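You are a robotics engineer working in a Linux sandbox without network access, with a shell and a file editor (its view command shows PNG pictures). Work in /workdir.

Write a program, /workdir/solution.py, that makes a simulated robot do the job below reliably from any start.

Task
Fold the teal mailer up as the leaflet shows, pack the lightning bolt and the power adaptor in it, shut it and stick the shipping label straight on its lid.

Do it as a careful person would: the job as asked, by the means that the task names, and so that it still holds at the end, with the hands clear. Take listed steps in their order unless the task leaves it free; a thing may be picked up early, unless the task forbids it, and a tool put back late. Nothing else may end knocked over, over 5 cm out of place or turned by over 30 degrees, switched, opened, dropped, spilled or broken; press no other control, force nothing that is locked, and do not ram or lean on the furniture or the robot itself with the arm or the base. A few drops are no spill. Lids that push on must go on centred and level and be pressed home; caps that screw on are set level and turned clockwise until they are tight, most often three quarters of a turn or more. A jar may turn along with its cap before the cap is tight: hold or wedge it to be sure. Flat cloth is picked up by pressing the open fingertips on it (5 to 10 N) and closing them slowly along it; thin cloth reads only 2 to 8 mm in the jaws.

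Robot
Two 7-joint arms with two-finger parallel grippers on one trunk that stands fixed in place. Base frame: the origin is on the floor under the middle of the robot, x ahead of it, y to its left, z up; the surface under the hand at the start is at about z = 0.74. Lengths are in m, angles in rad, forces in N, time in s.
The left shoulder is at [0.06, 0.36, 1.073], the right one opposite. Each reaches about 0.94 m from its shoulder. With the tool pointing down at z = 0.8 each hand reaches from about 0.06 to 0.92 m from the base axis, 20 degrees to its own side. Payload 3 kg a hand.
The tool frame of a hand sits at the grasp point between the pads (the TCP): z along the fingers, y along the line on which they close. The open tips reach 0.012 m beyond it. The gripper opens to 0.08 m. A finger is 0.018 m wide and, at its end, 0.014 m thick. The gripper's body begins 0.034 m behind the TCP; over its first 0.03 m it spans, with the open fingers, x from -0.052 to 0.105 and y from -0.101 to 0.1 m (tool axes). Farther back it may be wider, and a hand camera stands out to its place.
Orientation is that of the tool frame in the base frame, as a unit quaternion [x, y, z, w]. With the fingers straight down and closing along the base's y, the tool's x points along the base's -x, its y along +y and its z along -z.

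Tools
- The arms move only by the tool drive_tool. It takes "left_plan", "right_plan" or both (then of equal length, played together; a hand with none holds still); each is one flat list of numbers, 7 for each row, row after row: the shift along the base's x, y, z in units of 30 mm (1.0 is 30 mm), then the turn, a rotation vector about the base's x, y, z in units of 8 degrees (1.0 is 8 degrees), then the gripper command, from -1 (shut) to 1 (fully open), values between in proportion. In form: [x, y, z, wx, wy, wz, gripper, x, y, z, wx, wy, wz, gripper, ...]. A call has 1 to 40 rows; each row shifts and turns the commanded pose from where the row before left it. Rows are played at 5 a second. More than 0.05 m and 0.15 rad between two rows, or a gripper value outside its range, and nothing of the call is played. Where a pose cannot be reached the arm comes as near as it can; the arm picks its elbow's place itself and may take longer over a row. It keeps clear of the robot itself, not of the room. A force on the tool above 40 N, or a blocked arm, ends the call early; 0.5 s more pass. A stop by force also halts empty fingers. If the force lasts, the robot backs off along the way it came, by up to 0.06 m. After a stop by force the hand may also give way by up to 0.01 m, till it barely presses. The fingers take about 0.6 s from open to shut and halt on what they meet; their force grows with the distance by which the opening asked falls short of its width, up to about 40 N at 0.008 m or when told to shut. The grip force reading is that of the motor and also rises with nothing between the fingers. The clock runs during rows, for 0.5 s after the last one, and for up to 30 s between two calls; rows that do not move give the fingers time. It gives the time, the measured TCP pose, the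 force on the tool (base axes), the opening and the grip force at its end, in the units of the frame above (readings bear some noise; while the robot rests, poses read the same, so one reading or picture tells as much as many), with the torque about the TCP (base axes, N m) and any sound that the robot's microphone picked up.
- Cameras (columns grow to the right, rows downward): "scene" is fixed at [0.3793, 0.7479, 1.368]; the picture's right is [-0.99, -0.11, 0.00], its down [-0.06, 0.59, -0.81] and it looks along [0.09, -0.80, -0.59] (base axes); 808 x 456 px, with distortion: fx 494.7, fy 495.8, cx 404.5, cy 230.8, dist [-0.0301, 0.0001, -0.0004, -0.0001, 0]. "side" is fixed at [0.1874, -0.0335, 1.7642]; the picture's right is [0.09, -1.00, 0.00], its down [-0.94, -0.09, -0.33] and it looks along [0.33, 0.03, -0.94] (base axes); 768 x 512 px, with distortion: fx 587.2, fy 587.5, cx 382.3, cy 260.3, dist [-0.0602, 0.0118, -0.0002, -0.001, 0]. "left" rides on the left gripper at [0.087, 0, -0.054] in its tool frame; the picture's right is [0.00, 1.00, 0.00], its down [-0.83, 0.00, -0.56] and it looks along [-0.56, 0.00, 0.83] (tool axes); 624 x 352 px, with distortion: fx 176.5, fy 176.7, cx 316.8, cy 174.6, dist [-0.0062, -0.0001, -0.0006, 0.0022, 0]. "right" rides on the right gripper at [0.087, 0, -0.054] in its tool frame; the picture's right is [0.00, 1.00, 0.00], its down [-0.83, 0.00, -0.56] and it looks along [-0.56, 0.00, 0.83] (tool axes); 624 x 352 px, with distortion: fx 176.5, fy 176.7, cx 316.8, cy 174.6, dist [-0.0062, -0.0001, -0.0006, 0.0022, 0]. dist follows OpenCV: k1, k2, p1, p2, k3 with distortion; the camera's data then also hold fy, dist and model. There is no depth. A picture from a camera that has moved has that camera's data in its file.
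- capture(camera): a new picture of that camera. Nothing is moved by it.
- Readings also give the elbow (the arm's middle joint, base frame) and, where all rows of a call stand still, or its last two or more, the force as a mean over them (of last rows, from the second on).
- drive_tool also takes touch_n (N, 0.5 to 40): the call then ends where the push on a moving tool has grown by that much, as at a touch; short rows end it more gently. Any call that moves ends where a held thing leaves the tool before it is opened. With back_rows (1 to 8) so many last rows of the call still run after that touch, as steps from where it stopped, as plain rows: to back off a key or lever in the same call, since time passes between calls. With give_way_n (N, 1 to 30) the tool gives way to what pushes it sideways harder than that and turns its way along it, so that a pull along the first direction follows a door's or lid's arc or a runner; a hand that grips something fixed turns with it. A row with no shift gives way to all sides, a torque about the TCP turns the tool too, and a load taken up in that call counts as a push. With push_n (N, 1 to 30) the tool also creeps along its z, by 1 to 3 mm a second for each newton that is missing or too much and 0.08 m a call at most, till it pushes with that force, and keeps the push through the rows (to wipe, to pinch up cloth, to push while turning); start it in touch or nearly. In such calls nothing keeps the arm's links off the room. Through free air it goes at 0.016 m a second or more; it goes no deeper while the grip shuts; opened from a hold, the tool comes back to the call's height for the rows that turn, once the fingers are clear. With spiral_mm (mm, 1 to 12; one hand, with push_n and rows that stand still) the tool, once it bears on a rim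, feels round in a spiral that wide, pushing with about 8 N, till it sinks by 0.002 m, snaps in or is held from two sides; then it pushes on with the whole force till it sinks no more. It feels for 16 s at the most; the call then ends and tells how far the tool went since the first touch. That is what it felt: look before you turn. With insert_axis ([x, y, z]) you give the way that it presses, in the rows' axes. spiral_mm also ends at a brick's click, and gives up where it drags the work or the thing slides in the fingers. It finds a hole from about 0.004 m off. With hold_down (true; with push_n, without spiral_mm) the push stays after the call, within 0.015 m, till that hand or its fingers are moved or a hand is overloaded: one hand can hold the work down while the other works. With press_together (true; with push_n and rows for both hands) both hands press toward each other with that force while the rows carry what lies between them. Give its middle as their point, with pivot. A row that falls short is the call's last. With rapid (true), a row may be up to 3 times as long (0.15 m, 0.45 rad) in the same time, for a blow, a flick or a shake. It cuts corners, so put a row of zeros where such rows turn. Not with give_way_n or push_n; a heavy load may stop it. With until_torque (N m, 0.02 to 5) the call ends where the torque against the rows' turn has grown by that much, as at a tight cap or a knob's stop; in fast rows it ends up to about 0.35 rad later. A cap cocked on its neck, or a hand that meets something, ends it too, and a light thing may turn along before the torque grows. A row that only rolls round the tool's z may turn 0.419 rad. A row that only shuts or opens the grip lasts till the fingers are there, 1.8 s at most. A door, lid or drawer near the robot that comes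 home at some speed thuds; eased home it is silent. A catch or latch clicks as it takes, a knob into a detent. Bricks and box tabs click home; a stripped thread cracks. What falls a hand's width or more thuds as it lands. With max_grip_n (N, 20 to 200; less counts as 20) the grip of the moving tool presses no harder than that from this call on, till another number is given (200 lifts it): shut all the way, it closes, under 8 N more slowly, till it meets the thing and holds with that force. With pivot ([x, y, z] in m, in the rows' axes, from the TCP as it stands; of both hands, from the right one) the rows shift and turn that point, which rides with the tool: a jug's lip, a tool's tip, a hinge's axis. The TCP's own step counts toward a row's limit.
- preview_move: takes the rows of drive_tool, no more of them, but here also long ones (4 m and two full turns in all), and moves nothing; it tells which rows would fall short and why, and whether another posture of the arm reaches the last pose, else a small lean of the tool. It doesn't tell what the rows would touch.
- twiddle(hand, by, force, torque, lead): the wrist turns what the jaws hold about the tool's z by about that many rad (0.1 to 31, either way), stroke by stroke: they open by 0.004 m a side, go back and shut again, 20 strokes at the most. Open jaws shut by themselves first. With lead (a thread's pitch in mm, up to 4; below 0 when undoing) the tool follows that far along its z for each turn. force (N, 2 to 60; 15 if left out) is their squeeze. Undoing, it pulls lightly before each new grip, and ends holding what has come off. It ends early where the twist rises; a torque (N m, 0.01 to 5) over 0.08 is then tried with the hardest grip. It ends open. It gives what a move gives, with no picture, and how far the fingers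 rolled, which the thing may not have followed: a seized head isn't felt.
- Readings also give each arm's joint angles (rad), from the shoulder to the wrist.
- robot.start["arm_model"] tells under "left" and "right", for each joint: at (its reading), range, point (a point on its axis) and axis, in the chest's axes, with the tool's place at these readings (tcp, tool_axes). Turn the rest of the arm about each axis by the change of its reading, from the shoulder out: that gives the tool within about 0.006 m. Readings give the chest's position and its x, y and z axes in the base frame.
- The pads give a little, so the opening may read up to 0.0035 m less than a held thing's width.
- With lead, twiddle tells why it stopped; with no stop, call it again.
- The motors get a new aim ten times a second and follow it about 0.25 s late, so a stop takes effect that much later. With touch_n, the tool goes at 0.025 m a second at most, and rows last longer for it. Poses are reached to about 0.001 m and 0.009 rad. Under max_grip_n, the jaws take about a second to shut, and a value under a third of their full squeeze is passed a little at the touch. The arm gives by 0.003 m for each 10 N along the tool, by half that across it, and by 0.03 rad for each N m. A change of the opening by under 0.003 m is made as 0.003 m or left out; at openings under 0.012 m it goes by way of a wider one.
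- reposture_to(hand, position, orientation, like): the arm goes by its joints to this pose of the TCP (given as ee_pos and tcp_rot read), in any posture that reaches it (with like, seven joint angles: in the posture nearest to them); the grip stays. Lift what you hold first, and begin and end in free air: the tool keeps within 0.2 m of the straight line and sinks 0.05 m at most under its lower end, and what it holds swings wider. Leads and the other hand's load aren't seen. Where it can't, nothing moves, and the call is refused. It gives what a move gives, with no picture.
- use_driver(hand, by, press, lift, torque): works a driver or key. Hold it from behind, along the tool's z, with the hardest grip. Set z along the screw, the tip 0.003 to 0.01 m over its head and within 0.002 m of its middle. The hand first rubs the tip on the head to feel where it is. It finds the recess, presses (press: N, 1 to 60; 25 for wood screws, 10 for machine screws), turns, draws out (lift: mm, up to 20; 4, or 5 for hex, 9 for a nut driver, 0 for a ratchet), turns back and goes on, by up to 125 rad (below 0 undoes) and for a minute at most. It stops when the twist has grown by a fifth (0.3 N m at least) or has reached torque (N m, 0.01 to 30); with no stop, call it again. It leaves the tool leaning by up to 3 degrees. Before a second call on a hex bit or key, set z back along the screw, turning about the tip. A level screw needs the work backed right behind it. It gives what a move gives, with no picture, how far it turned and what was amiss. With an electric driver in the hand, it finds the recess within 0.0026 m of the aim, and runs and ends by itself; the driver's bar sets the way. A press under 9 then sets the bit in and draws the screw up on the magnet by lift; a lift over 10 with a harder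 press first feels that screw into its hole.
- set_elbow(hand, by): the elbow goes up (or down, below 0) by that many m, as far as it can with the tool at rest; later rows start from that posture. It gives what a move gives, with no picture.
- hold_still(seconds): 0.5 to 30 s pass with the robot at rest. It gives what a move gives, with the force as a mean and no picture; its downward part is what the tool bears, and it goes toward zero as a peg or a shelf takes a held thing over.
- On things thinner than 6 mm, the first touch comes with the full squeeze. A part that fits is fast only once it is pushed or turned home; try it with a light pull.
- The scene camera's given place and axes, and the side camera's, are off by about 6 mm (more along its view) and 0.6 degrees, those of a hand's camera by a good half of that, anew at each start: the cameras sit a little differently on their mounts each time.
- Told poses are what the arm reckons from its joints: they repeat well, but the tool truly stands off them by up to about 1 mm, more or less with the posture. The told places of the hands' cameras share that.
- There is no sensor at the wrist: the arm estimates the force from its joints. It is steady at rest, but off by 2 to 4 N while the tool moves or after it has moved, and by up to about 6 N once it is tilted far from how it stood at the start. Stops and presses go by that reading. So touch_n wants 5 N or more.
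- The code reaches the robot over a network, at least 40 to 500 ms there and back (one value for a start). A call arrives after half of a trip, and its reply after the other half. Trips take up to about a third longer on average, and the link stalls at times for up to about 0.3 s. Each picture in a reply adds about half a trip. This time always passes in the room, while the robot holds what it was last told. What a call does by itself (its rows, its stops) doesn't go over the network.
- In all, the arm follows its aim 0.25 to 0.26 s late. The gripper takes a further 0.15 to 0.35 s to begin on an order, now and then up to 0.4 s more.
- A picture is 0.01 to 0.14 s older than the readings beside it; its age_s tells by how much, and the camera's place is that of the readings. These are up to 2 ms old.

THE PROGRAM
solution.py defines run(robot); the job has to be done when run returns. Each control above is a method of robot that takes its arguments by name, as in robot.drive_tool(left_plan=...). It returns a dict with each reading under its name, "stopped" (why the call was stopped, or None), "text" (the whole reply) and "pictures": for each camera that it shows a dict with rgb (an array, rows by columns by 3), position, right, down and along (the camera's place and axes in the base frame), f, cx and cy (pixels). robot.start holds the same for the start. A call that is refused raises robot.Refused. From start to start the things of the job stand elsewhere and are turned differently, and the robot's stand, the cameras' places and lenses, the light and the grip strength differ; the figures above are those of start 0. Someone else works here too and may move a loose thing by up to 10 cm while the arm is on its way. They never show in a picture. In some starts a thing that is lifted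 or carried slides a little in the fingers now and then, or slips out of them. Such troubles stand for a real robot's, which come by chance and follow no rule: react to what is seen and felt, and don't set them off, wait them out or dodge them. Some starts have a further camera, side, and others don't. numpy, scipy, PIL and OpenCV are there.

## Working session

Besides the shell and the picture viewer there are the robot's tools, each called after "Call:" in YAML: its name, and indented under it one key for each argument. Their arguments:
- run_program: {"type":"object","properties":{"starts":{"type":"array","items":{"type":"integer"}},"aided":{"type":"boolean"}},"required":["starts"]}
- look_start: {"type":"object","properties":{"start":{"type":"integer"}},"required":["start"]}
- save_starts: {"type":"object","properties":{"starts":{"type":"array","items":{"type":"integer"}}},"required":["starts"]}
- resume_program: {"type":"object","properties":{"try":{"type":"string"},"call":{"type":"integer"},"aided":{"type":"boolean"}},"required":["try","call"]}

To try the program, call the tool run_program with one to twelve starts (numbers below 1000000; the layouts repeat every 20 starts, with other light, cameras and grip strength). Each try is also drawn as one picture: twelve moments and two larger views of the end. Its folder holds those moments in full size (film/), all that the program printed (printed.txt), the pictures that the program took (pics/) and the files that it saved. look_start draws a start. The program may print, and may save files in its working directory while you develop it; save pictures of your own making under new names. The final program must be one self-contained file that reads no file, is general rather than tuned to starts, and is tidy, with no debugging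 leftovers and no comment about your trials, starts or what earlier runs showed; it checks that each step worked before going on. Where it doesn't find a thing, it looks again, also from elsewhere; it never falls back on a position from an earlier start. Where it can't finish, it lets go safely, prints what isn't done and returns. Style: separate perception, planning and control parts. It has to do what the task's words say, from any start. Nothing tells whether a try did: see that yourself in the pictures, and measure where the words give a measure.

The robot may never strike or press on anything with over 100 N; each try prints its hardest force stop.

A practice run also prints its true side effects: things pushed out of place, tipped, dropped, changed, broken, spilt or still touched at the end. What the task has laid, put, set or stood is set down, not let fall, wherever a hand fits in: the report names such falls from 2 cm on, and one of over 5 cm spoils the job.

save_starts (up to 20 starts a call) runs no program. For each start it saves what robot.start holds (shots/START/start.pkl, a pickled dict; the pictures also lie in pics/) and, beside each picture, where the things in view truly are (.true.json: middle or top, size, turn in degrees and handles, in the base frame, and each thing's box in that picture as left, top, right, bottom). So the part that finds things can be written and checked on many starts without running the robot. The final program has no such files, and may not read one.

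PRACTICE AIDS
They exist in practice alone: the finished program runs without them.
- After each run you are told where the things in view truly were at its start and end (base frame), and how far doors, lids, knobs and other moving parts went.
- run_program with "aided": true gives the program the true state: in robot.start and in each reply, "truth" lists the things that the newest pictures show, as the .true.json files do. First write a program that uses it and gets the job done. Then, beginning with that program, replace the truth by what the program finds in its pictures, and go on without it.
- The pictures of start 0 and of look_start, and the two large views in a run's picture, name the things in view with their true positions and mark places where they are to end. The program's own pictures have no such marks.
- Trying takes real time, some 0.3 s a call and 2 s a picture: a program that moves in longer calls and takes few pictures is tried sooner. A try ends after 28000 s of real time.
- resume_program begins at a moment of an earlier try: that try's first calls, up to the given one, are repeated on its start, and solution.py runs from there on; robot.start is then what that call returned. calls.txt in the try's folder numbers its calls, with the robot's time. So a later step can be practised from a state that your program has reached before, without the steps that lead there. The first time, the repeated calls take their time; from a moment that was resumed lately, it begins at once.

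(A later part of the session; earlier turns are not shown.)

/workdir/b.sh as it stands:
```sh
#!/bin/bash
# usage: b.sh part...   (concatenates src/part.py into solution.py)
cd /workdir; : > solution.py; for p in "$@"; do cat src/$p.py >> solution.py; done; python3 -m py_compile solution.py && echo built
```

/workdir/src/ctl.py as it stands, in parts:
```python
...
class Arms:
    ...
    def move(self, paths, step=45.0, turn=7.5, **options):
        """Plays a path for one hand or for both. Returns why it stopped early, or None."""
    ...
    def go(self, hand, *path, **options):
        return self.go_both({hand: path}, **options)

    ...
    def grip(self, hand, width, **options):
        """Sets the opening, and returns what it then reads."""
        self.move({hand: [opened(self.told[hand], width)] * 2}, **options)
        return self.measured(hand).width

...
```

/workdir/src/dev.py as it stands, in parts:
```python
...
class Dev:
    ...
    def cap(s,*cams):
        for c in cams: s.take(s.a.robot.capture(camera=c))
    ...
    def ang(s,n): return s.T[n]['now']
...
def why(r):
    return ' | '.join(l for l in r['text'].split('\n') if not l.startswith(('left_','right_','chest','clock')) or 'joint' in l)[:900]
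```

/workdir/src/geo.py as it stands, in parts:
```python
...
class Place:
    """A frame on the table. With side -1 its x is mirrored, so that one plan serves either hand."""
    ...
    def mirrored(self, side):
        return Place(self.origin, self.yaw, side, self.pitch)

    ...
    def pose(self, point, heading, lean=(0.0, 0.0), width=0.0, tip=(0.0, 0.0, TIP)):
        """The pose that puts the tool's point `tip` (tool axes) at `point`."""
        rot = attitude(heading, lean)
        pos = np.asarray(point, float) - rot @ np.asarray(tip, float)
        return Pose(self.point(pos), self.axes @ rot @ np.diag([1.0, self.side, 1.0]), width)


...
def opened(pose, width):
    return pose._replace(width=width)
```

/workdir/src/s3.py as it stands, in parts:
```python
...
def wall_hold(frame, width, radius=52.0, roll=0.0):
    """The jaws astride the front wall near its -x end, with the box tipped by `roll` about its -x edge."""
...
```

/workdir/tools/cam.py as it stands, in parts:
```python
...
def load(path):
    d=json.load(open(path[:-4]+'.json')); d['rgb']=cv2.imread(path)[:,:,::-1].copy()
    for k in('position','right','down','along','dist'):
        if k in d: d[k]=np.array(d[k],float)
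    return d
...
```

```bash
cd /workdir && python3 - <<'E'
import json
t=json.load(open('shots/16/pics/000_side.true.json'))
print(type(t), list(t.keys()) if isinstance(t,dict) else '')
for k,v in t.items():
    if isinstance(v,list):
        for x in v:
            if isinstance(x,dict) and ('left inner' in x['name'] or 'left wall top' in x['name'] or x['name']=='teal mailer' or 'mailer' not in x['name']): print(x)
    else: print(k,v)
E
cat > src/x4.py <<'E'

def main(a,d):
    box=Place([413,0,740],-89.3); d.box=box; arms=a
    F=box.mirrored(-1); a.told['right']=wall_hold(F,0); h='left'
    P=lambda z,w,x=88.5: F.pose((x,8,z),-90,width=w)
    def rep(n): d.rep(n,h); print('   ',a.reply['stopped'])
    a.told[h]=opened(a.told[h],16)
    a.move({h:[P(24,16)]},step=1); rep('down')
    a.move({h:[P(24,10,89.5)]*5}); rep('10')
    a.move({h:[P(24,10,89.5)]*2}); rep('10')
    for f in (15,22,28):
        a.move({h:[a.told[h]]*15},push_n=f); rep(f)
    a.move({h:[P(24,0,90)]*3}); rep('shut')
    a.move({h:[P(24,30,90)]*3}); rep('open')
    a.move({h:[P(100,30)]}); d.cap(h); rep('up')
E
./b.sh geo card ctl dev s0 s2 s3 x4
```

```text
<class 'dict'> ['time_s', 'things']
time_s 0.0
{'name': 'teal mailer', 'centre': [0.423, 0.002, 0.741], 'size': [0.186, 0.113, 0.003], 'yaw': -82.0, 'tilt': 0, 'foot_top_z': [0.74, 0.743], 'box': [320, 270, 440, 365]}
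{'name': 'lightning bolt', 'centre': [0.537, 0.267, 0.748], 'size': [0.12, 0.05, 0.017], 'yaw': -145.0, 'tilt': 0, 'foot_top_z': [0.74, 0.757], 'box': [275, 173, 302, 230]}
{'name': 'power adaptor', 'centre': [0.549, 0.404, 0.751], 'size': [0.066, 0.038, 0.022], 'yaw': 160.0, 'tilt': 0, 'foot_top_z': [0.74, 0.762], 'box': [211, 146, 250, 182]}
{'name': 'shipping label', 'centre': [0.602, -0.355, 0.815], 'size': [0.06, 0.09, 0.0], 'yaw': -65.0, 'tilt': 0, 'foot_top_z': [0.814, 0.816], 'box': [600, 287, 638, 329]}
{'name': 'label feeder', 'centre': [0.637, -0.339, 0.777], 'size': [0.12, 0.118, 0.075], 'yaw': -65.0, 'tilt': 0, 'foot_top_z': [0.74, 0.815], 'box': [582, 270, 654, 330]}
{'name': 'teal mailer left inner wall', 'centre': [0.397, 0.194, 0.741], 'handles': [[0.394, 0.217, 0.741]], 'moves': 'turns', 'axis': [0.99, 0.14, 0.0], 'pivot': [0.401, 0.163, 0.741], 'now': 0.0, 'shut_open': [90.0, 0.0], 'box': [255, 249, 308, 312]}
{'name': 'pink neon reel', 'centre': [0.875, 0.38, 0.758], 'size': [0.156, 0.156, 0.036], 'yaw': 12.0, 'tilt': 0, 'foot_top_z': [0.74, 0.776], 'box': [295, 16, 364, 83]}
{'name': 'teal mailer left wall top', 'centre': [0.401, 0.16, 0.741], 'moves': 'turns', 'axis': [0.99, 0.14, 0.0], 'pivot': [0.402, 0.157, 0.741], 'now': 0.0, 'shut_open': [90.0, 0.0], 'box': [285, 259, 312, 313]}
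built
```

Call:
resume_program:
  try: "038_start16"
  call: 127
  aided: true

```text
start 16: the program ran to its end; ended at 347 s after 10 calls; force stops 0; side effects: order box front is still touched; picture: runs/041_start16/film.png
truly, at the start (base frame, m): teal mailer middle [0.423, 0.002, 0.741], turned -82.0 degrees; lightning bolt middle [0.537, 0.267, 0.748], turned -145.0 degrees; teal mailer inside top [0.427, 0.002, 0.743], turned -82.0 degrees; power adaptor middle [0.549, 0.404, 0.751], turned 160.0 degrees; shipping label middle [0.602, -0.355, 0.815], turned -65.0 degrees; label feeder middle [0.637, -0.339, 0.777], turned -65.0 degrees; teal mailer left lid wing middle [0.582, 0.13, 0.741], turned to 0.0 degrees (shut 90.0, open 0.0); teal mailer right back ear middle [0.525, -0.1, 0.741], turned to 0.0 degrees (shut 90.0, open 0.0); teal mailer right inner wall middle [0.45, -0.191, 0.741], turned to 0.0 degrees (shut 90.0, open 0.0); teal mailer right wall top middle [0.445, -0.157, 0.741], turned to 0.0 degrees (shut 90.0, open 0.0); teal mailer left back ear middle [0.493, 0.127, 0.741], turned to 0.0 degrees (shut 90.0, open 0.0); teal mailer right lid wing middle [0.611, -0.079, 0.741], turned to 0.0 degrees (shut 90.0, open 0.0); teal mailer right outer wall middle [0.44, -0.122, 0.741], turned to -0.0 degrees (shut 90.0, open 0.0); teal mailer left inner wall middle [0.397, 0.194, 0.741], turned to 0.0 degrees (shut 90.0, open 0.0); pink neon reel middle [0.875, 0.38, 0.758], turned 12.0 degrees; teal mailer left wall top middle [0.401, 0.16, 0.741], turned to 0.0 degrees (shut 90.0, open 0.0)
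truly, at the end (base frame, m): teal mailer middle [0.413, 0.0, 0.742], turned -89.0 degrees; lightning bolt middle [0.537, 0.267, 0.748], turned -145.0 degrees; teal mailer inside top [0.417, 0.0, 0.743], turned -89.0 degrees; power adaptor middle [0.549, 0.404, 0.751], turned 160.0 degrees; shipping label middle [0.602, -0.355, 0.815], turned -65.0 degrees; teal mailer left wall top middle [0.412, 0.09, 0.806], turned to 71.2 degrees (shut 90.0, open 0.0); teal mailer right front ear middle [0.355, -0.115, 0.772], turned to -0.7 degrees (shut 90.0, open 0.0); teal mailer front wall middle [0.353, 0.0, 0.773], turned to 84.8 degrees (shut 90.0, open 0.0); teal mailer left lid wing middle [0.48, 0.106, 0.859], turned to 0.2 degrees (shut 90.0, open 0.0); teal mailer left inner wall middle [0.412, 0.087, 0.776], turned to 107.8 degrees (shut 90.0, open 0.0); teal mailer left outer wall middle [0.412, 0.094, 0.773], turned to 89.8 degrees (shut 90.0, open 0.0); teal mailer left back ear middle [0.447, 0.091, 0.775], turned to 89.5 degrees (shut 90.0, open 0.0); teal mailer left front ear middle [0.377, 0.09, 0.774], turned to 89.5 degrees (shut 90.0, open 0.0); teal mailer right outer wall middle [0.414, -0.125, 0.742], turned to 0.6 degrees (shut 90.0, open 0.0); teal mailer lid middle [0.481, 0.001, 0.859], turned to 3.6 degrees (shut 90.0, open 0.0); teal mailer back wall middle [0.473, 0.001, 0.773], turned to 82.6 degrees (shut 90.0, open 0.0)
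truly, parts that move: teal mailer left lid wing turns from 90 (shut) to 0 (open) degrees: 0 at the start, 0 to 0.2 on the way, 0.2 at the end; teal mailer right back ear turns from 90 (shut) to 0 (open) degrees: 0 at the start, 0 to 0 on the way, 0 at the end; teal mailer right inner wall turns from 90 (shut) to 0 (open) degrees: 0 at the start, 0 to 0 on the way, 0 at the end; teal mailer right wall top turns from 90 (shut) to 0 (open) degrees: 0 at the start, 0 to 1.2 on the way, 1.2 at the end; teal mailer left back ear turns from 90 (shut) to 0 (open) degrees: 0 at the start, 0 to 90 on the way, 89.5 at the end; teal mailer right lid wing turns from 90 (shut) to 0 (open) degrees: 0 at the start, 0 to 0 on the way, 0 at the end; teal mailer right outer wall turns from 90 (shut) to 0 (open) degrees: -0 at the start, -0 to 0.7 on the way, 0.6 at the end; teal mailer left inner wall turns from 90 (shut) to 0 (open) degrees: 0 at the start, 0 to 112.7 on the way, 107.8 at the end
323 down: l[-87.5   7.9  37. ] w14.6 F[0.3 1.  1.2] box[0. 0. 2.] -89/0 bw=82 fw=85 lbe=90 lfe=89 liw=104 low=90 lwt=69
    None
326 10: l[-89.1   7.8  36.4] w10.9 F[-0.7 -0.1  0.4] box[0. 0. 2.] -89/0 bw=82 fw=85 lbe=90 lfe=90 liw=111 low=90 lwt=67
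    None
328 10: l[-89.5   7.9  36.4] w9.1 F[-1.1  0.8  0.4] box[0. 0. 2.] -89/0 bw=82 fw=85 lbe=90 lfe=90 liw=113 low=90 lwt=67
    None
332 15: l[-88.5   8.2  33.8] w11.7 F[-4.3 -2.7 15.2] box[0. 0. 2.] -89/0 bw=82 fw=85 lbe=90 lfe=90 liw=108 low=90 lwt=69
    None
336 22: l[-88.4   8.3  33.8] w11.4 F[-4.9 -1.5 23.9] box[0. 0. 2.] -89/0 bw=82 fw=85 lbe=90 lfe=90 liw=108 low=90 lwt=69
    None
340 28: l[-88.4   8.4  33.8] w11.2 F[-5.3 -2.  27.3] box[ 1. -0.  2.] -89/0 bw=82 fw=85 lbe=90 lfe=90 liw=108 low=90 lwt=69
    None
341 shut: l[-89.    8.4  33.7] w8.8 F[-0.4  0.5 18.9] box[ 1. -0.  2.] -90/0 bw=82 fw=85 lbe=90 lfe=90 liw=109 low=90 lwt=71
    None
345 open: l[-89.5   8.   33.7] w29.9 F[0.8 0.4 2. ] box[0. 0. 2.] -89/0 bw=83 fw=85 lbe=90 lfe=90 liw=108 low=90 lwt=71
    None
346 up: l[-89.9   6.5 102.1] w29.9 F[ 0.7  1.8 -0.8] box[0. 0. 2.] -89/0 bw=83 fw=85 lbe=90 lfe=90 liw=108 low=90 lwt=71 l=4
    None
```

```bash
cd /workdir && python3 - <<'E'
import pickle
L=pickle.load(open('runs/041_start16/log.pkl','rb'))
for n,k,r in L[1:]:
    print(n,{a:b for a,b in k.items() if 'plan' not in a}, [x for x in r if x not in L[0][2]])
    print('   ',' | '.join(l for l in r['text'].split('\n') if not l.startswith(('left_','right_','chest','clock')))[:400])
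E
ls runs/041_start16 runs/041_start16/pics
```

```text
drive_tool {} ["left joints allow a turn about the tool's z of"]
    left joints allow a turn about the tool's z of: [5.061, -0.698]
drive_tool {} ['left_mean force', 'right_mean force', "left joints allow a turn about the tool's z of"]
    left joints allow a turn about the tool's z of: [5.061, -0.698]
drive_tool {} ['left_mean force', 'right_mean force', "left joints allow a turn about the tool's z of"]
    left joints allow a turn about the tool's z of: [5.061, -0.698]
drive_tool {'push_n': 15} ['left_mean force', 'right_mean force', "left joints allow a turn about the tool's z of"]
    left joints allow a turn about the tool's z of: [5.061, -0.524]
drive_tool {'push_n': 22} ['left_mean force', 'right_mean force', "left joints allow a turn about the tool's z of"]
    left joints allow a turn about the tool's z of: [5.061, -0.524]
drive_tool {'push_n': 28} ['left_mean force', 'right_mean force', "left joints allow a turn about the tool's z of"]
    left joints allow a turn about the tool's z of: [5.061, -0.524]
drive_tool {} ['left_mean force', 'right_mean force', "left joints allow a turn about the tool's z of"]
    left joints allow a turn about the tool's z of: [5.061, -0.698]
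drive_tool {} ['left_mean force', 'right_mean force', "left joints allow a turn about the tool's z of"]
    left joints allow a turn about the tool's z of: [5.061, -0.698]
drive_tool {} ["left joints allow a turn about the tool's z of"]
    left joints allow a turn about the tool's z of: [5.061, -1.047]
runs/041_start16:
calls.txt
film
film.png
log.pkl
pics
printed.txt
solution.py

runs/041_start16/pics:
168_left.json
168_left.png
179_left.json
179_left.png
```

View /workdir/runs/041_start16/film.png

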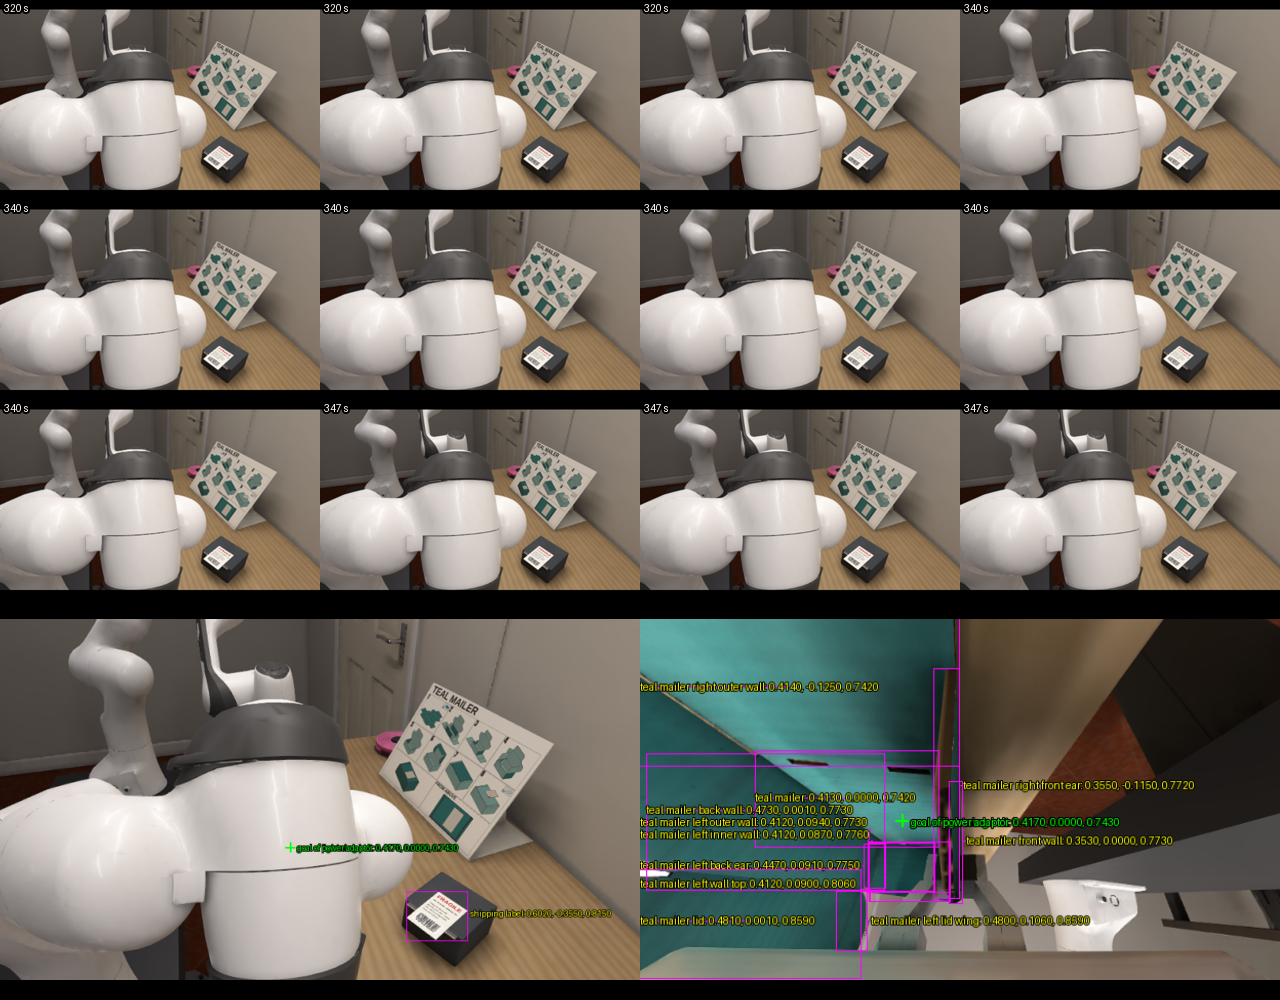

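```bash
cd /workdir && tail -14 runs/041_start16/calls.txt | cut -c1-150; cat > src/x4.py <<'E'

def main(a,d):
    box=Place([413,0,740],-89.3); d.box=box; arms=a
    F=box.mirrored(-1); a.told['right']=wall_hold(F,0); h='left'
    def rep(n): d.rep(n,h); print('   ',why(a.reply)[200:])
    # look from inside the box at the inner wall's foot
    a.go(h,F.pose((100,0,100),-150,width=0),F.pose((125,0,60),180,(-25,0))); d.cap(h); rep('look')
    a.go(h,F.pose((100,0,100),-150,width=0),F.pose((88,0,80),-90,width=0))
    a.move({h:[F.pose((88,0,70),-90,width=0)]},step=2); rep('near')
    for f in (10,18,26,30):
        a.move({h:[a.told[h]]*15},push_n=f); rep(f)
    a.move({h:[F.pose((88,0,100),-90,width=0)]}); rep('up')
    a.go(h,F.pose((100,0,100),-150,width=0),F.pose((125,0,60),180,(-25,0))); d.cap(h); rep('look')
E
./b.sh geo card ctl dev s0 s2 s3 x4
```

```text
124 317.0 s drive_tool
125 317.5 s capture
126 319.6 s drive_tool
127 320.1 s capture
128 322.6 s drive_tool
129 325.7 s drive_tool
130 327.7 s drive_tool
131 331.7 s drive_tool
132 335.8 s drive_tool
133 339.8 s drive_tool
134 341.4 s drive_tool
135 345.0 s drive_tool
136 346.4 s drive_tool
137 346.9 s capture
built
```

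```bash
cd /workdir && cat > src/x4.py <<'E'

def main(a,d):
    box=Place([413,0,740],-89.3); d.box=box; arms=a
    F=box.mirrored(-1); a.told['right']=wall_hold(F,0); h='left'
    def rep(n): d.rep(n,h); print('   ',' | '.join(l for l in a.reply['text'].split('\n') if not l.startswith(('left','right','chest','clock'))))
    a.go(h,F.pose((88,0,80),-90,width=0))
    a.move({h:[F.pose((88,0,70),-90,width=0)]},step=2); rep('near')
    for f in (10,18,26,30):
        a.move({h:[a.told[h]]*15},push_n=f); rep(f)
    a.move({h:[F.pose((88,0,100),-90,width=0)]}); rep('up')
    a.go(h,F.pose((70,15,90),-90,width=80)); d.cap(h); rep('look')
    a.go(h,F.pose((70,15,40),-90,(5,0),width=80)); d.cap(h); rep('look')
E
./b.sh geo card ctl dev s0 s2 s3 x4
```

```text
built
```

Call:
resume_program:
  try: "041_start16"
  call: 137
  aided: true

```text
start 16: the program ran to its end; ended at 374 s after 11 calls; force stops 0; side effects: order box front is still touched; order box lid is still touched; order box left dust is still touched; picture: runs/042_start16/film.png
truly, at the start (base frame, m): teal mailer middle [0.423, 0.002, 0.741], turned -82.0 degrees; lightning bolt middle [0.537, 0.267, 0.748], turned -145.0 degrees; teal mailer inside top [0.427, 0.002, 0.743], turned -82.0 degrees; power adaptor middle [0.549, 0.404, 0.751], turned 160.0 degrees; shipping label middle [0.602, -0.355, 0.815], turned -65.0 degrees; label feeder middle [0.637, -0.339, 0.777], turned -65.0 degrees; teal mailer left lid wing middle [0.582, 0.13, 0.741], turned to 0.0 degrees (shut 90.0, open 0.0); teal mailer right back ear middle [0.525, -0.1, 0.741], turned to 0.0 degrees (shut 90.0, open 0.0); teal mailer right inner wall middle [0.45, -0.191, 0.741], turned to 0.0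 degrees (shut 90.0, open 0.0); teal mailer right wall top middle [0.445, -0.157, 0.741], turned to 0.0 degrees (shut 90.0, open 0.0); teal mailer left back ear middle [0.493, 0.127, 0.741], turned to 0.0 degrees (shut 90.0, open 0.0); teal mailer right lid wing middle [0.611, -0.079, 0.741], turned to 0.0 degrees (shut 90.0, open 0.0); teal mailer right outer wall middle [0.44, -0.122, 0.741], turned to -0.0 degrees (shut 90.0, open 0.0); teal mailer left inner wall middle [0.397, 0.194, 0.741], turned to 0.0 degrees (shut 90.0, open 0.0); pink neon reel middle [0.875, 0.38, 0.758], turned 12.0 degrees; teal mailer left wall top middle [0.401, 0.16, 0.741], turned to 0.0 degrees (shut 90.0, open 0.0)
truly, at the end (base frame, m): teal mailer middle [0.413, 0.0, 0.742], turned -90.0 degrees; lightning bolt middle [0.537, 0.267, 0.748], turned -145.0 degrees; teal mailer inside top [0.417, 0.0, 0.743], turned -90.0 degrees; power adaptor middle [0.549, 0.404, 0.751], turned 160.0 degrees; shipping label middle [0.602, -0.355, 0.815], turned -65.0 degrees; teal mailer left inner wall middle [0.414, 0.086, 0.773], turned to 87.0 degrees (shut 90.0, open 0.0); teal mailer left outer wall middle [0.414, 0.093, 0.773], turned to 89.5 degrees (shut 90.0, open 0.0); teal mailer left back ear middle [0.448, 0.09, 0.774], turned to 89.4 degrees (shut 90.0, open 0.0); teal mailer left wall top middle [0.414, 0.09, 0.805], turned to 92.3 degrees (shut 90.0, open 0.0); teal mailer left front ear middle [0.379, 0.09, 0.774], turned to 89.5 degrees (shut 90.0, open 0.0); teal mailer right front ear middle [0.354, -0.115, 0.772], turned to -0.7 degrees (shut 90.0, open 0.0); teal mailer front wall middle [0.354, 0.0, 0.773], turned to 85.1 degrees (shut 90.0, open 0.0); teal mailer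 back wall middle [0.473, 0.0, 0.773], turned to 84.5 degrees (shut 90.0, open 0.0); teal mailer left lid wing middle [0.485, 0.105, 0.859], turned to -0.6 degrees (shut 90.0, open 0.0); teal mailer right outer wall middle [0.414, -0.125, 0.742], turned to 0.6 degrees (shut 90.0, open 0.0); teal mailer lid middle [0.485, 0.0, 0.858], turned to -3.5 degrees (shut 90.0, open 0.0)
truly, parts that move: teal mailer left lid wing turns from 90 (shut) to 0 (open) degrees: 0 at the start, -0.6 to 0.2 on the way, -0.6 at the end; teal mailer right back ear turns from 90 (shut) to 0 (open) degrees: 0 at the start, 0 to 0 on the way, 0 at the end; teal mailer right inner wall turns from 90 (shut) to 0 (open) degrees: 0 at the start, 0 to 0 on the way, 0 at the end; teal mailer right wall top turns from 90 (shut) to 0 (open) degrees: 0 at the start, 0 to 1.2 on the way, 1.2 at the end; teal mailer left back ear turns from 90 (shut) to 0 (open) degrees: 0 at the start, 0 to 90 on the way, 89.4 at the end; teal mailer right lid wing turns from 90 (shut) to 0 (open) degrees: 0 at the start, 0 to 0 on the way, 0 at the end; teal mailer right outer wall turns from 90 (shut) to 0 (open) degrees: -0 at the start, -0 to 0.7 on the way, 0.6 at the end; teal mailer left inner wall turns from 90 (shut) to 0 (open) degrees: 0 at the start, 0 to 112.7 on the way, 87 at the end
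351 near: l[-87.9  -0.   82.3] w0.0 F[-0.1  0.5  0.7] box[0. 0. 2.] -89/0 bw=83 fw=85 lbe=90 lfe=90 liw=108 low=90 lwt=71 l=4
    
355 10: l[-87.4   0.4  79. ] w0.0 F[-0.4 -1.6 10.1] box[0. 0. 2.] -89/0 bw=83 fw=85 lbe=90 lfe=90 liw=101 low=90 lwt=78 l=4
    
359 18: l[-86.5   0.5  78.2] w0.0 F[-1.  -3.1 19.8] box[0. 0. 2.] -89/0 <heard: click, click> bw=87 fw=85 lbe=90 lfe=90 liw=94 low=90 lwt=87 l=4
    heard: click, click
363 26: l[-86.2   0.4  77.7] w0.0 F[-1.3 -1.1 25.7] box[0. 0. 2.] -89/0 bw=88 fw=85 lbe=90 lfe=90 liw=88 low=90 lwt=93 l=4
    
367 30: l[-86.1   0.4  77.6] w0.0 F[-2.9 -1.8 32.1] box[0. 0. 2.] -90/0 bw=88 fw=85 lbe=90 lfe=90 liw=86 low=90 lwt=94 l=4
    
369 up: l[-88.8   0.3 102.5] w0.0 F[ 0.9 -0.1 -0.2] box[-0. -1.  3.] -89/1 bw=88 fw=86 lbe=90 lfe=90 liw=86 low=90 lwt=93 l=3
    
371 look: l[-71.   15.1  92.4] w80.0 F[ 0.2 -2.1 -0.1] box[0. 0. 2.] -90/0 bw=86 fw=86 lbe=90 lfe=90 liw=87 low=90 lwt=93 l=-3
    
373 look: l[-71.8  14.2  43. ] w80.0 F[ 2.  -2.5  2.9] box[0. 0. 2.] -90/0 bw=84 fw=85 lbe=89 lfe=90 liw=87 low=90 lwt=92 l=-4
```

```bash
cd /workdir && cat > src/x4.py <<'E'

def main(a,d):
    box=Place([413,0,740],-89.3); d.box=box; arms=a
    F=box.mirrored(-1); a.told['right']=wall_hold(F,0); h='left'
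    P=lambda z,w,x=89.5: F.pose((x,8,z),-90,width=w)
    def rep(n): d.rep(n,h); print('   ',a.reply['stopped'], a.reply.get('heard'))
    a.told[h]=opened(a.told[h],16)
    a.move({h:[P(23,15)]},step=1); rep('down')
    a.move({h:[a.told[h]]*8},push_n=15); rep('press')
    a.move({h:[opened(a.told[h],0)]*12},push_n=22); rep('shut')
    a.move({h:[opened(a.told[h],22)]*12},push_n=24); rep('open')
    a.move({h:[opened(a.told[h],22)]*8},push_n=28); rep('more')
    a.move({h:[P(100,30)]}); d.cap(h); rep('up')
E
./b.sh geo card ctl dev s0 s2 s3 x4
```

```text
built
```

Call:
resume_program:
  try: "038_start16"
  call: 127
  aided: true

```text
start 16: the program ran to its end; ended at 338 s after 7 calls; force stops 0; side effects: order box front is still touched; picture: runs/043_start16/film.png
truly, at the start (base frame, m): teal mailer middle [0.423, 0.002, 0.741], turned -82.0 degrees; lightning bolt middle [0.537, 0.267, 0.748], turned -145.0 degrees; teal mailer inside top [0.427, 0.002, 0.743], turned -82.0 degrees; power adaptor middle [0.549, 0.404, 0.751], turned 160.0 degrees; shipping label middle [0.602, -0.355, 0.815], turned -65.0 degrees; label feeder middle [0.637, -0.339, 0.777], turned -65.0 degrees; teal mailer left lid wing middle [0.582, 0.13, 0.741], turned to 0.0 degrees (shut 90.0, open 0.0); teal mailer right back ear middle [0.525, -0.1, 0.741], turned to 0.0 degrees (shut 90.0, open 0.0); teal mailer right inner wall middle [0.45, -0.191, 0.741], turned to 0.0 degrees (shut 90.0, open 0.0); teal mailer right wall top middle [0.445, -0.157, 0.741], turned to 0.0 degrees (shut 90.0, open 0.0); teal mailer left back ear middle [0.493, 0.127, 0.741], turned to 0.0 degrees (shut 90.0, open 0.0); teal mailer right lid wing middle [0.611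, -0.079, 0.741], turned to 0.0 degrees (shut 90.0, open 0.0); teal mailer right outer wall middle [0.44, -0.122, 0.741], turned to -0.0 degrees (shut 90.0, open 0.0); teal mailer left inner wall middle [0.397, 0.194, 0.741], turned to 0.0 degrees (shut 90.0, open 0.0); pink neon reel middle [0.875, 0.38, 0.758], turned 12.0 degrees; teal mailer left wall top middle [0.401, 0.16, 0.741], turned to 0.0 degrees (shut 90.0, open 0.0)
truly, at the end (base frame, m): teal mailer middle [0.413, 0.0, 0.742], turned -89.0 degrees; lightning bolt middle [0.537, 0.267, 0.748], turned -145.0 degrees; teal mailer inside top [0.417, 0.0, 0.743], turned -89.0 degrees; power adaptor middle [0.549, 0.404, 0.751], turned 160.0 degrees; shipping label middle [0.602, -0.355, 0.815], turned -65.0 degrees; teal mailer left inner wall middle [0.412, 0.104, 0.811], turned to 62.4 degrees (shut 90.0, open 0.0); teal mailer right front ear middle [0.355, -0.115, 0.772], turned to -0.7 degrees (shut 90.0, open 0.0); teal mailer left wall top middle [0.411, 0.132, 0.795], turned to 41.4 degrees (shut 90.0, open 0.0); teal mailer front wall middle [0.353, 0.0, 0.773], turned to 84.7 degrees (shut 90.0, open 0.0); teal mailer left lid wing middle [0.482, 0.106, 0.859], turned to 0.2 degrees (shut 90.0, open 0.0); teal mailer left back ear middle [0.448, 0.094, 0.775], turned to 82.7 degrees (shut 90.0, open 0.0); teal mailer left outer wall middle [0.411, 0.113, 0.767], turned to 52.1 degrees (shut 90.0, open 0.0); teal mailer left front ear middle [0.377, 0.093, 0.774], turned to 83.6 degrees (shut 90.0, open 0.0); teal mailer right outer wall middle [0.414, -0.125, 0.742], turned to 0.6 degrees (shut 90.0, open 0.0); teal mailer lid middle [0.484, 0.001, 0.859], turned to 3.7 degrees (shut 90.0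, open 0.0); teal mailer back wall middle [0.474, 0.001, 0.773], turned to 81.5 degrees (shut 90.0, open 0.0)
truly, parts that move: teal mailer left lid wing turns from 90 (shut) to 0 (open) degrees: 0 at the start, 0 to 0.2 on the way, 0.2 at the end; teal mailer right back ear turns from 90 (shut) to 0 (open) degrees: 0 at the start, 0 to 0 on the way, 0 at the end; teal mailer right inner wall turns from 90 (shut) to 0 (open) degrees: 0 at the start, 0 to 0 on the way, 0 at the end; teal mailer right wall top turns from 90 (shut) to 0 (open) degrees: 0 at the start, 0 to 1.2 on the way, 1.2 at the end; teal mailer left back ear turns from 90 (shut) to 0 (open) degrees: 0 at the start, 0 to 91 on the way, 82.7 at the end; teal mailer right lid wing turns from 90 (shut) to 0 (open) degrees: 0 at the start, 0 to 0 on the way, 0 at the end; teal mailer right outer wall turns from 90 (shut) to 0 (open) degrees: -0 at the start, -0 to 0.7 on the way, 0.6 at the end; teal mailer left inner wall turns from 90 (shut) to 0 (open) degrees: 0 at the start, 0 to 105.4 on the way, 62.4 at the end
323 down: l[-88.1   8.7  35.4] w14.3 F[ 1.6 -0.5  1.3] box[0. 0. 2.] -89/0 bw=82 fw=85 lbe=90 lfe=89 liw=105 low=90 lwt=69
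    None None
325 press: l[-88.3   9.1  33.4] w14.6 F[ 0.6  0.3 14.3] box[0. 0. 2.] -89/0 bw=82 fw=85 lbe=90 lfe=89 liw=102 low=89 lwt=72
    None None
329 shut: l[-88.8   9.   33.4] w12.5 F[-2.6 -0.5 21.2] box[0. 0. 2.] -89/0 bw=82 fw=85 lbe=90 lfe=90 liw=105 low=90 lwt=70
    None None
333 open: l[-88.1   9.3  33.5] w22.4 F[-1.1 -0.8 21.8] box[0. 0. 2.] -89/0 bw=82 fw=85 lbe=90 lfe=90 liw=105 low=90 lwt=71
    None None
336 more: l[-87.4   9.4  33.7] w22.4 F[-1.4 -1.9 27.1] box[0. 0. 2.] -89/0 bw=82 fw=85 lbe=91 lfe=90 liw=105 low=90 lwt=70
    None None
337 up: l[-90.6   6.8 101.9] w29.4 F[-0.5  0.4 -0.6] box[0. 0. 2.] -89/0 bw=82 fw=85 lbe=83 lfe=84 liw=62 low=52 lwt=41 l=4
    None None
```

```bash
cd /workdir && cat > src/x4.py <<'E'

def main(a,d):
    box=Place([413,0,740],-89.3); d.box=box; arms=a
    F=box.mirrored(-1); a.told['right']=wall_hold(F,0); h='left'
    P=lambda z,w,x=89.5: F.pose((x,8,z),-90,width=w)
    def rep(n): d.rep(n,h); print('   ',a.reply['stopped'], [k for k in a.reply if not k.startswith(('left','right'))])
    a.told[h]=opened(a.told[h],16)
    a.move({h:[P(23,15)]},step=1); rep('down')
    a.move({h:[a.told[h]]*8},push_n=6); rep('press')
    a.grip(h,0); rep('shut')
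    a.move({h:[opened(a.told[h],0)]*8},push_n=22); rep('shut')
    a.move({h:[opened(a.told[h],22)]*12},push_n=24); rep('open')
    a.move({h:[opened(a.told[h],22)]*8},push_n=28); rep('more')
    a.move({h:[P(100,30)]}); d.cap(h); rep('up')
E
./b.sh geo card ctl dev s0 s2 s3 x4
```

```text
built
```

Call:
resume_program:
  try: "038_start16"
  call: 127
  aided: true

```text
start 16: the program ran to its end; ended at 339 s after 8 calls; force stops 0; side effects: order box front is still touched; picture: runs/044_start16/film.png
truly, at the start (base frame, m): teal mailer middle [0.423, 0.002, 0.741], turned -82.0 degrees; lightning bolt middle [0.537, 0.267, 0.748], turned -145.0 degrees; teal mailer inside top [0.427, 0.002, 0.743], turned -82.0 degrees; power adaptor middle [0.549, 0.404, 0.751], turned 160.0 degrees; shipping label middle [0.602, -0.355, 0.815], turned -65.0 degrees; label feeder middle [0.637, -0.339, 0.777], turned -65.0 degrees; teal mailer left lid wing middle [0.582, 0.13, 0.741], turned to 0.0 degrees (shut 90.0, open 0.0); teal mailer right back ear middle [0.525, -0.1, 0.741], turned to 0.0 degrees (shut 90.0, open 0.0); teal mailer right inner wall middle [0.45, -0.191, 0.741], turned to 0.0 degrees (shut 90.0, open 0.0); teal mailer right wall top middle [0.445, -0.157, 0.741], turned to 0.0 degrees (shut 90.0, open 0.0); teal mailer left back ear middle [0.493, 0.127, 0.741], turned to 0.0 degrees (shut 90.0, open 0.0); teal mailer right lid wing middle [0.611, -0.079, 0.741], turned to 0.0 degrees (shut 90.0, open 0.0); teal mailer right outer wall middle [0.44, -0.122, 0.741], turned to -0.0 degrees (shut 90.0, open 0.0); teal mailer left inner wall middle [0.397, 0.194, 0.741], turned to 0.0 degrees (shut 90.0, open 0.0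); pink neon reel middle [0.875, 0.38, 0.758], turned 12.0 degrees; teal mailer left wall top middle [0.401, 0.16, 0.741], turned to 0.0 degrees (shut 90.0, open 0.0)
truly, at the end (base frame, m): teal mailer middle [0.413, 0.001, 0.742], turned -89.0 degrees; lightning bolt middle [0.537, 0.267, 0.748], turned -145.0 degrees; teal mailer inside top [0.417, 0.001, 0.743], turned -89.0 degrees; power adaptor middle [0.549, 0.404, 0.751], turned 160.0 degrees; shipping label middle [0.602, -0.355, 0.815], turned -65.0 degrees; teal mailer left inner wall middle [0.412, 0.103, 0.81], turned to 65.5 degrees (shut 90.0, open 0.0); teal mailer right front ear middle [0.355, -0.115, 0.772], turned to -0.7 degrees (shut 90.0, open 0.0); teal mailer left wall top middle [0.411, 0.132, 0.796], turned to 41.2 degrees (shut 90.0, open 0.0); teal mailer front wall middle [0.353, 0.0, 0.773], turned to 84.7 degrees (shut 90.0, open 0.0); teal mailer left lid wing middle [0.481, 0.106, 0.86], turned to 0.2 degrees (shut 90.0, open 0.0); teal mailer left back ear middle [0.448, 0.094, 0.776], turned to 82.7 degrees (shut 90.0, open 0.0); teal mailer left outer wall middle [0.411, 0.113, 0.767], turned to 52.1 degrees (shut 90.0, open 0.0); teal mailer left front ear middle [0.377, 0.093, 0.775], turned to 83.6 degrees (shut 90.0, open 0.0); teal mailer right outer wall middle [0.414, -0.124, 0.742], turned to 0.7 degrees (shut 90.0, open 0.0); teal mailer lid middle [0.483, 0.001, 0.859], turned to 3.6 degrees (shut 90.0, open 0.0); teal mailer back wall middle [0.474, 0.001, 0.773], turned to 81.9 degrees (shut 90.0, open 0.0)
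truly, parts that move: teal mailer left lid wing turns from 90 (shut) to 0 (open) degrees: 0 at the start, 0 to 0.2 on the way, 0.2 at the end; teal mailer right back ear turns from 90 (shut) to 0 (open) degrees: 0 at the start, 0 to 0 on the way, 0 at the end; teal mailer right inner wall turns from 90 (shut) to 0 (open) degrees: 0 at the start, 0 to 0 on the way, 0 at the end; teal mailer right wall top turns from 90 (shut) to 0 (open) degrees: 0 at the start, 0 to 1.2 on the way, 1.2 at the end; teal mailer left back ear turns from 90 (shut) to 0 (open) degrees: 0 at the start, 0 to 90.1 on the way, 82.7 at the end; teal mailer right lid wing turns from 90 (shut) to 0 (open) degrees: 0 at the start, 0 to 0 on the way, 0 at the end; teal mailer right outer wall turns from 90 (shut) to 0 (open) degrees: -0 at the start, -0 to 0.7 on the way, 0.7 at the end; teal mailer left inner wall turns from 90 (shut) to 0 (open) degrees: 0 at the start, 0 to 111.3 on the way, 65.5 at the end
323 down: l[-88.1   8.5  34.6] w14.3 F[ 3.  -1.4  0.8] box[0. 0. 2.] -89/0 bw=82 fw=85 lbe=90 lfe=90 liw=105 low=90 lwt=69
    None ['stopped', 'text', 'clock', 'chest position', 'chest axes', 'truth', 'pictures']
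325 press: l[-88.1   8.6  33.9] w14.3 F[ 0.6 -0.8  5.8] box[0. 0. 2.] -89/0 bw=82 fw=85 lbe=90 lfe=90 liw=105 low=90 lwt=69
    None ['stopped', 'text', 'clock', 'chest position', 'chest axes', 'truth', 'pictures']
327 shut: l[-89.6   8.7  33.9] w8.8 F[-4.  -1.1  6.5] box[ 1. -0.  2.] -89/0 bw=82 fw=85 lbe=90 lfe=90 liw=111 low=90 lwt=69
    None ['stopped', 'text', 'clock', 'chest position', 'chest axes', 'truth', 'pictures']
330 shut: l[-89.4   8.8  33.8] w8.8 F[-6.6 -3.4 21.8] box[ 1. -0.  2.] -89/0 bw=82 fw=85 lbe=90 lfe=90 liw=111 low=90 lwt=69
    None ['stopped', 'text', 'clock', 'chest position', 'chest axes', 'truth', 'pictures']
334 open: l[-88.4   9.1  33.7] w21.8 F[-3.2 -0.6 21.8] box[ 1. -0.  2.] -90/0 bw=82 fw=85 lbe=90 lfe=90 liw=108 low=90 lwt=69
    None ['stopped', 'text', 'clock', 'chest position', 'chest axes', 'truth', 'pictures']
336 more: l[-88.2   9.2  33.7] w21.8 F[-4.3 -1.4 27.7] box[ 1. -0.  2.] -90/0 bw=82 fw=85 lbe=90 lfe=90 liw=108 low=90 lwt=70
    None ['stopped', 'text', 'clock', 'chest position', 'chest axes', 'truth', 'pictures']
338 up: l[-89.8   6.8 102.1] w30.2 F[ 0.6  0.6 -1.2] box[-1.  0.  2.] -89/0 bw=82 fw=85 lbe=83 lfe=84 liw=66 low=52 lwt=41 l=4
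    None ['stopped', 'text', 'clock', 'chest position', 'chest axes', 'truth', 'pictures']
```

```bash
cd /workdir && cat > src/x4.py <<'E'

def main(a,d):
    box=Place([413,0,740],-89.3); d.box=box; arms=a
    F=box.mirrored(-1); a.told['right']=wall_hold(F,0); h='left'
    P=lambda z,w,x=89.5: F.pose((x,8,z),-90,width=w)
    def rep(n): d.cap(h) if 0 else 0; d.rep(n,h); print('   ',a.reply['stopped'], [round(d.ang(n),1) for n in ('left outer wall','left wall top','left inner wall')])
    a.told[h]=opened(a.told[h],16)
    a.move({h:[P(23,15)]},step=1); rep('down')
    for f in (11,14,17):
        a.move({h:[a.told[h]]*6},push_n=f); rep('press')
        a.move({h:[opened(a.told[h],0)]*8},push_n=f,max_grip_n=40); rep('shut')
        a.move({h:[opened(a.told[h],0)]*6},push_n=20); rep('shut')
        a.move({h:[opened(a.told[h],18)]*10},push_n=22); rep('open')
        if 'click' in a.reply['text']: break
    a.move({h:[opened(a.told[h],22)]*8},push_n=28); rep('more')
    a.move({h:[P(100,30)]}); d.cap(h); rep('up')
E
./b.sh geo card ctl dev s0 s2 s3 x4
```

```text
built
```

Call:
resume_program:
  try: "038_start16"
  call: 127
  aided: true

```text
start 16: the program ran to its end; ended at 339 s after 8 calls; force stops 0; side effects: order box front is still touched; order box lid is still touched; picture: runs/045_start16/film.png
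truly, at the start (base frame, m): teal mailer middle [0.423, 0.002, 0.741], turned -82.0 degrees; lightning bolt middle [0.537, 0.267, 0.748], turned -145.0 degrees; teal mailer inside top [0.427, 0.002, 0.743], turned -82.0 degrees; power adaptor middle [0.549, 0.404, 0.751], turned 160.0 degrees; shipping label middle [0.602, -0.355, 0.815], turned -65.0 degrees; label feeder middle [0.637, -0.339, 0.777], turned -65.0 degrees; teal mailer left lid wing middle [0.582, 0.13, 0.741], turned to 0.0 degrees (shut 90.0, open 0.0); teal mailer right back ear middle [0.525, -0.1, 0.741], turned to 0.0 degrees (shut 90.0, open 0.0); teal mailer right inner wall middle [0.45, -0.191, 0.741], turned to 0.0 degrees (shut 90.0, open 0.0); teal mailer right wall top middle [0.445, -0.157, 0.741], turned to 0.0 degrees (shut 90.0, open 0.0); teal mailer left back ear middle [0.493, 0.127, 0.741], turned to 0.0 degrees (shut 90.0, open 0.0); teal mailer right lid wing middle [0.611, -0.079, 0.741], turned to 0.0 degrees (shut 90.0, open 0.0); teal mailer right outer wall middle [0.44, -0.122, 0.741], turned to -0.0 degrees (shut 90.0, open 0.0); teal mailer left inner wall middle [0.397, 0.194, 0.741], turned to 0.0 degrees (shut 90.0, open 0.0); pink neon reel middle [0.875, 0.38, 0.758], turned 12.0 degrees; teal mailer left wall top middle [0.401, 0.16, 0.741], turned to 0.0 degrees (shut 90.0, open 0.0)
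truly, at the end (base frame, m): teal mailer middle [0.413, 0.0, 0.742], turned -89.0 degrees; lightning bolt middle [0.537, 0.267, 0.748], turned -145.0 degrees; teal mailer inside top [0.417, 0.0, 0.744], turned -89.0 degrees; power adaptor middle [0.549, 0.404, 0.751], turned 160.0 degrees; shipping label middle [0.602, -0.355, 0.815], turned -65.0 degrees; teal mailer left wall top middle [0.411, 0.09, 0.805], turned to 88.6 degrees (shut 90.0, open 0.0); teal mailer right front ear middle [0.354, -0.115, 0.772], turned to -0.7 degrees (shut 90.0, open 0.0); teal mailer left lid wing middle [0.473, 0.106, 0.861], turned to -0.2 degrees (shut 90.0, open 0.0); teal mailer front wall middle [0.354, -0.001, 0.773], turned to 86.0 degrees (shut 90.0, open 0.0); teal mailer left inner wall middle [0.411, 0.086, 0.774], turned to 90.8 degrees (shut 90.0, open 0.0); teal mailer left outer wall middle [0.411, 0.094, 0.774], turned to 89.5 degrees (shut 90.0, open 0.0); teal mailer left back ear middle [0.445, 0.09, 0.774], turned to 89.5 degrees (shut 90.0, open 0.0); teal mailer left front ear middle [0.378, 0.09, 0.774], turned to 89.5 degrees (shut 90.0, open 0.0); teal mailer right outer wall middle [0.414, -0.125, 0.743], turned to 0.6 degrees (shut 90.0, open 0.0); teal mailer lid middle [0.473, 0.001, 0.861], turned to 1.6 degrees (shut 90.0, open 0.0); teal mailer back wall middle [0.471, 0.001, 0.775], turned to 86.5 degrees (shut 90.0, open 0.0)
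truly, parts that move: teal mailer left lid wing turns from 90 (shut) to 0 (open) degrees: 0 at the start, -0.2 to 0.2 on the way, -0.2 at the end; teal mailer right back ear turns from 90 (shut) to 0 (open) degrees: 0 at the start, 0 to 0 on the way, 0 at the end; teal mailer right inner wall turns from 90 (shut) to 0 (open) degrees: 0 at the start, 0 to 0 on the way, 0 at the end; teal mailer right wall top turns from 90 (shut) to 0 (open) degrees: 0 at the start, 0 to 1.2 on the way, 1.2 at the end; teal mailer left back ear turns from 90 (shut) to 0 (open) degrees: 0 at the start, 0 to 90.1 on the way, 89.5 at the end; teal mailer right lid wing turns from 90 (shut) to 0 (open) degrees: 0 at the start, 0 to 0 on the way, 0 at the end; teal mailer right outer wall turns from 90 (shut) to 0 (open) degrees: -0 at the start, -0 to 0.7 on the way, 0.6 at the end; teal mailer left inner wall turns from 90 (shut) to 0 (open) degrees: 0 at the start, 0 to 110.4 on the way, 90.8 at the end
323 down: l[-88.1   8.7  35.4] w14.3 F[ 1.6 -0.5  1.3] box[0. 0. 2.] -89/0 bw=82 fw=85 lbe=90 lfe=89 liw=105 low=90 lwt=69
    None [89.5, 68.8, 104.8]
325 press: l[-88.4   8.9  33.8] w14.3 F[ 1.1  1.3 10.5] box[0. 0. 2.] -89/0 bw=82 fw=85 lbe=90 lfe=89 liw=104 low=90 lwt=70
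    None [89.5, 69.9, 103.9]
328 shut: l[-89.9   8.6  33.7] w8.8 F[-3.2 -0.6  9.9] box[0. 0. 2.] -89/0 bw=82 fw=85 lbe=90 lfe=90 liw=110 low=90 lwt=70
    None [90.0, 69.6, 110.4]
330 shut: l[-89.7   8.7  33.7] w8.8 F[-4.7 -1.9 19.2] box[0. 0. 2.] -89/0 bw=82 fw=85 lbe=90 lfe=90 liw=110 low=90 lwt=70
    None [90.2, 69.6, 110.4]
333 open: l[-88.4   8.6  31.9] w17.9 F[-2.7 -1.1 20.5] box[ 1. -0.  2.] -90/0 <heard: click, click> bw=84 fw=85 lbe=90 lfe=90 liw=96 low=90 lwt=84
    None [90.4, 84.5, 95.8]
336 more: l[-88.    8.8  31.4] w21.8 F[-2.6 -2.9 30.2] box[ 1. -1.  2.] -90/0 bw=85 fw=85 lbe=90 lfe=90 liw=90 low=90 lwt=90
    None [90.4, 90.0, 90.4]
338 up: l[-90.4   7.  102.2] w29.9 F[ 0.7  0.7 -0.4] box[0. 0. 3.] -89/1 bw=86 fw=86 lbe=90 lfe=90 liw=91 low=90 lwt=89 l=2
    None [89.5, 88.6, 90.8]
```

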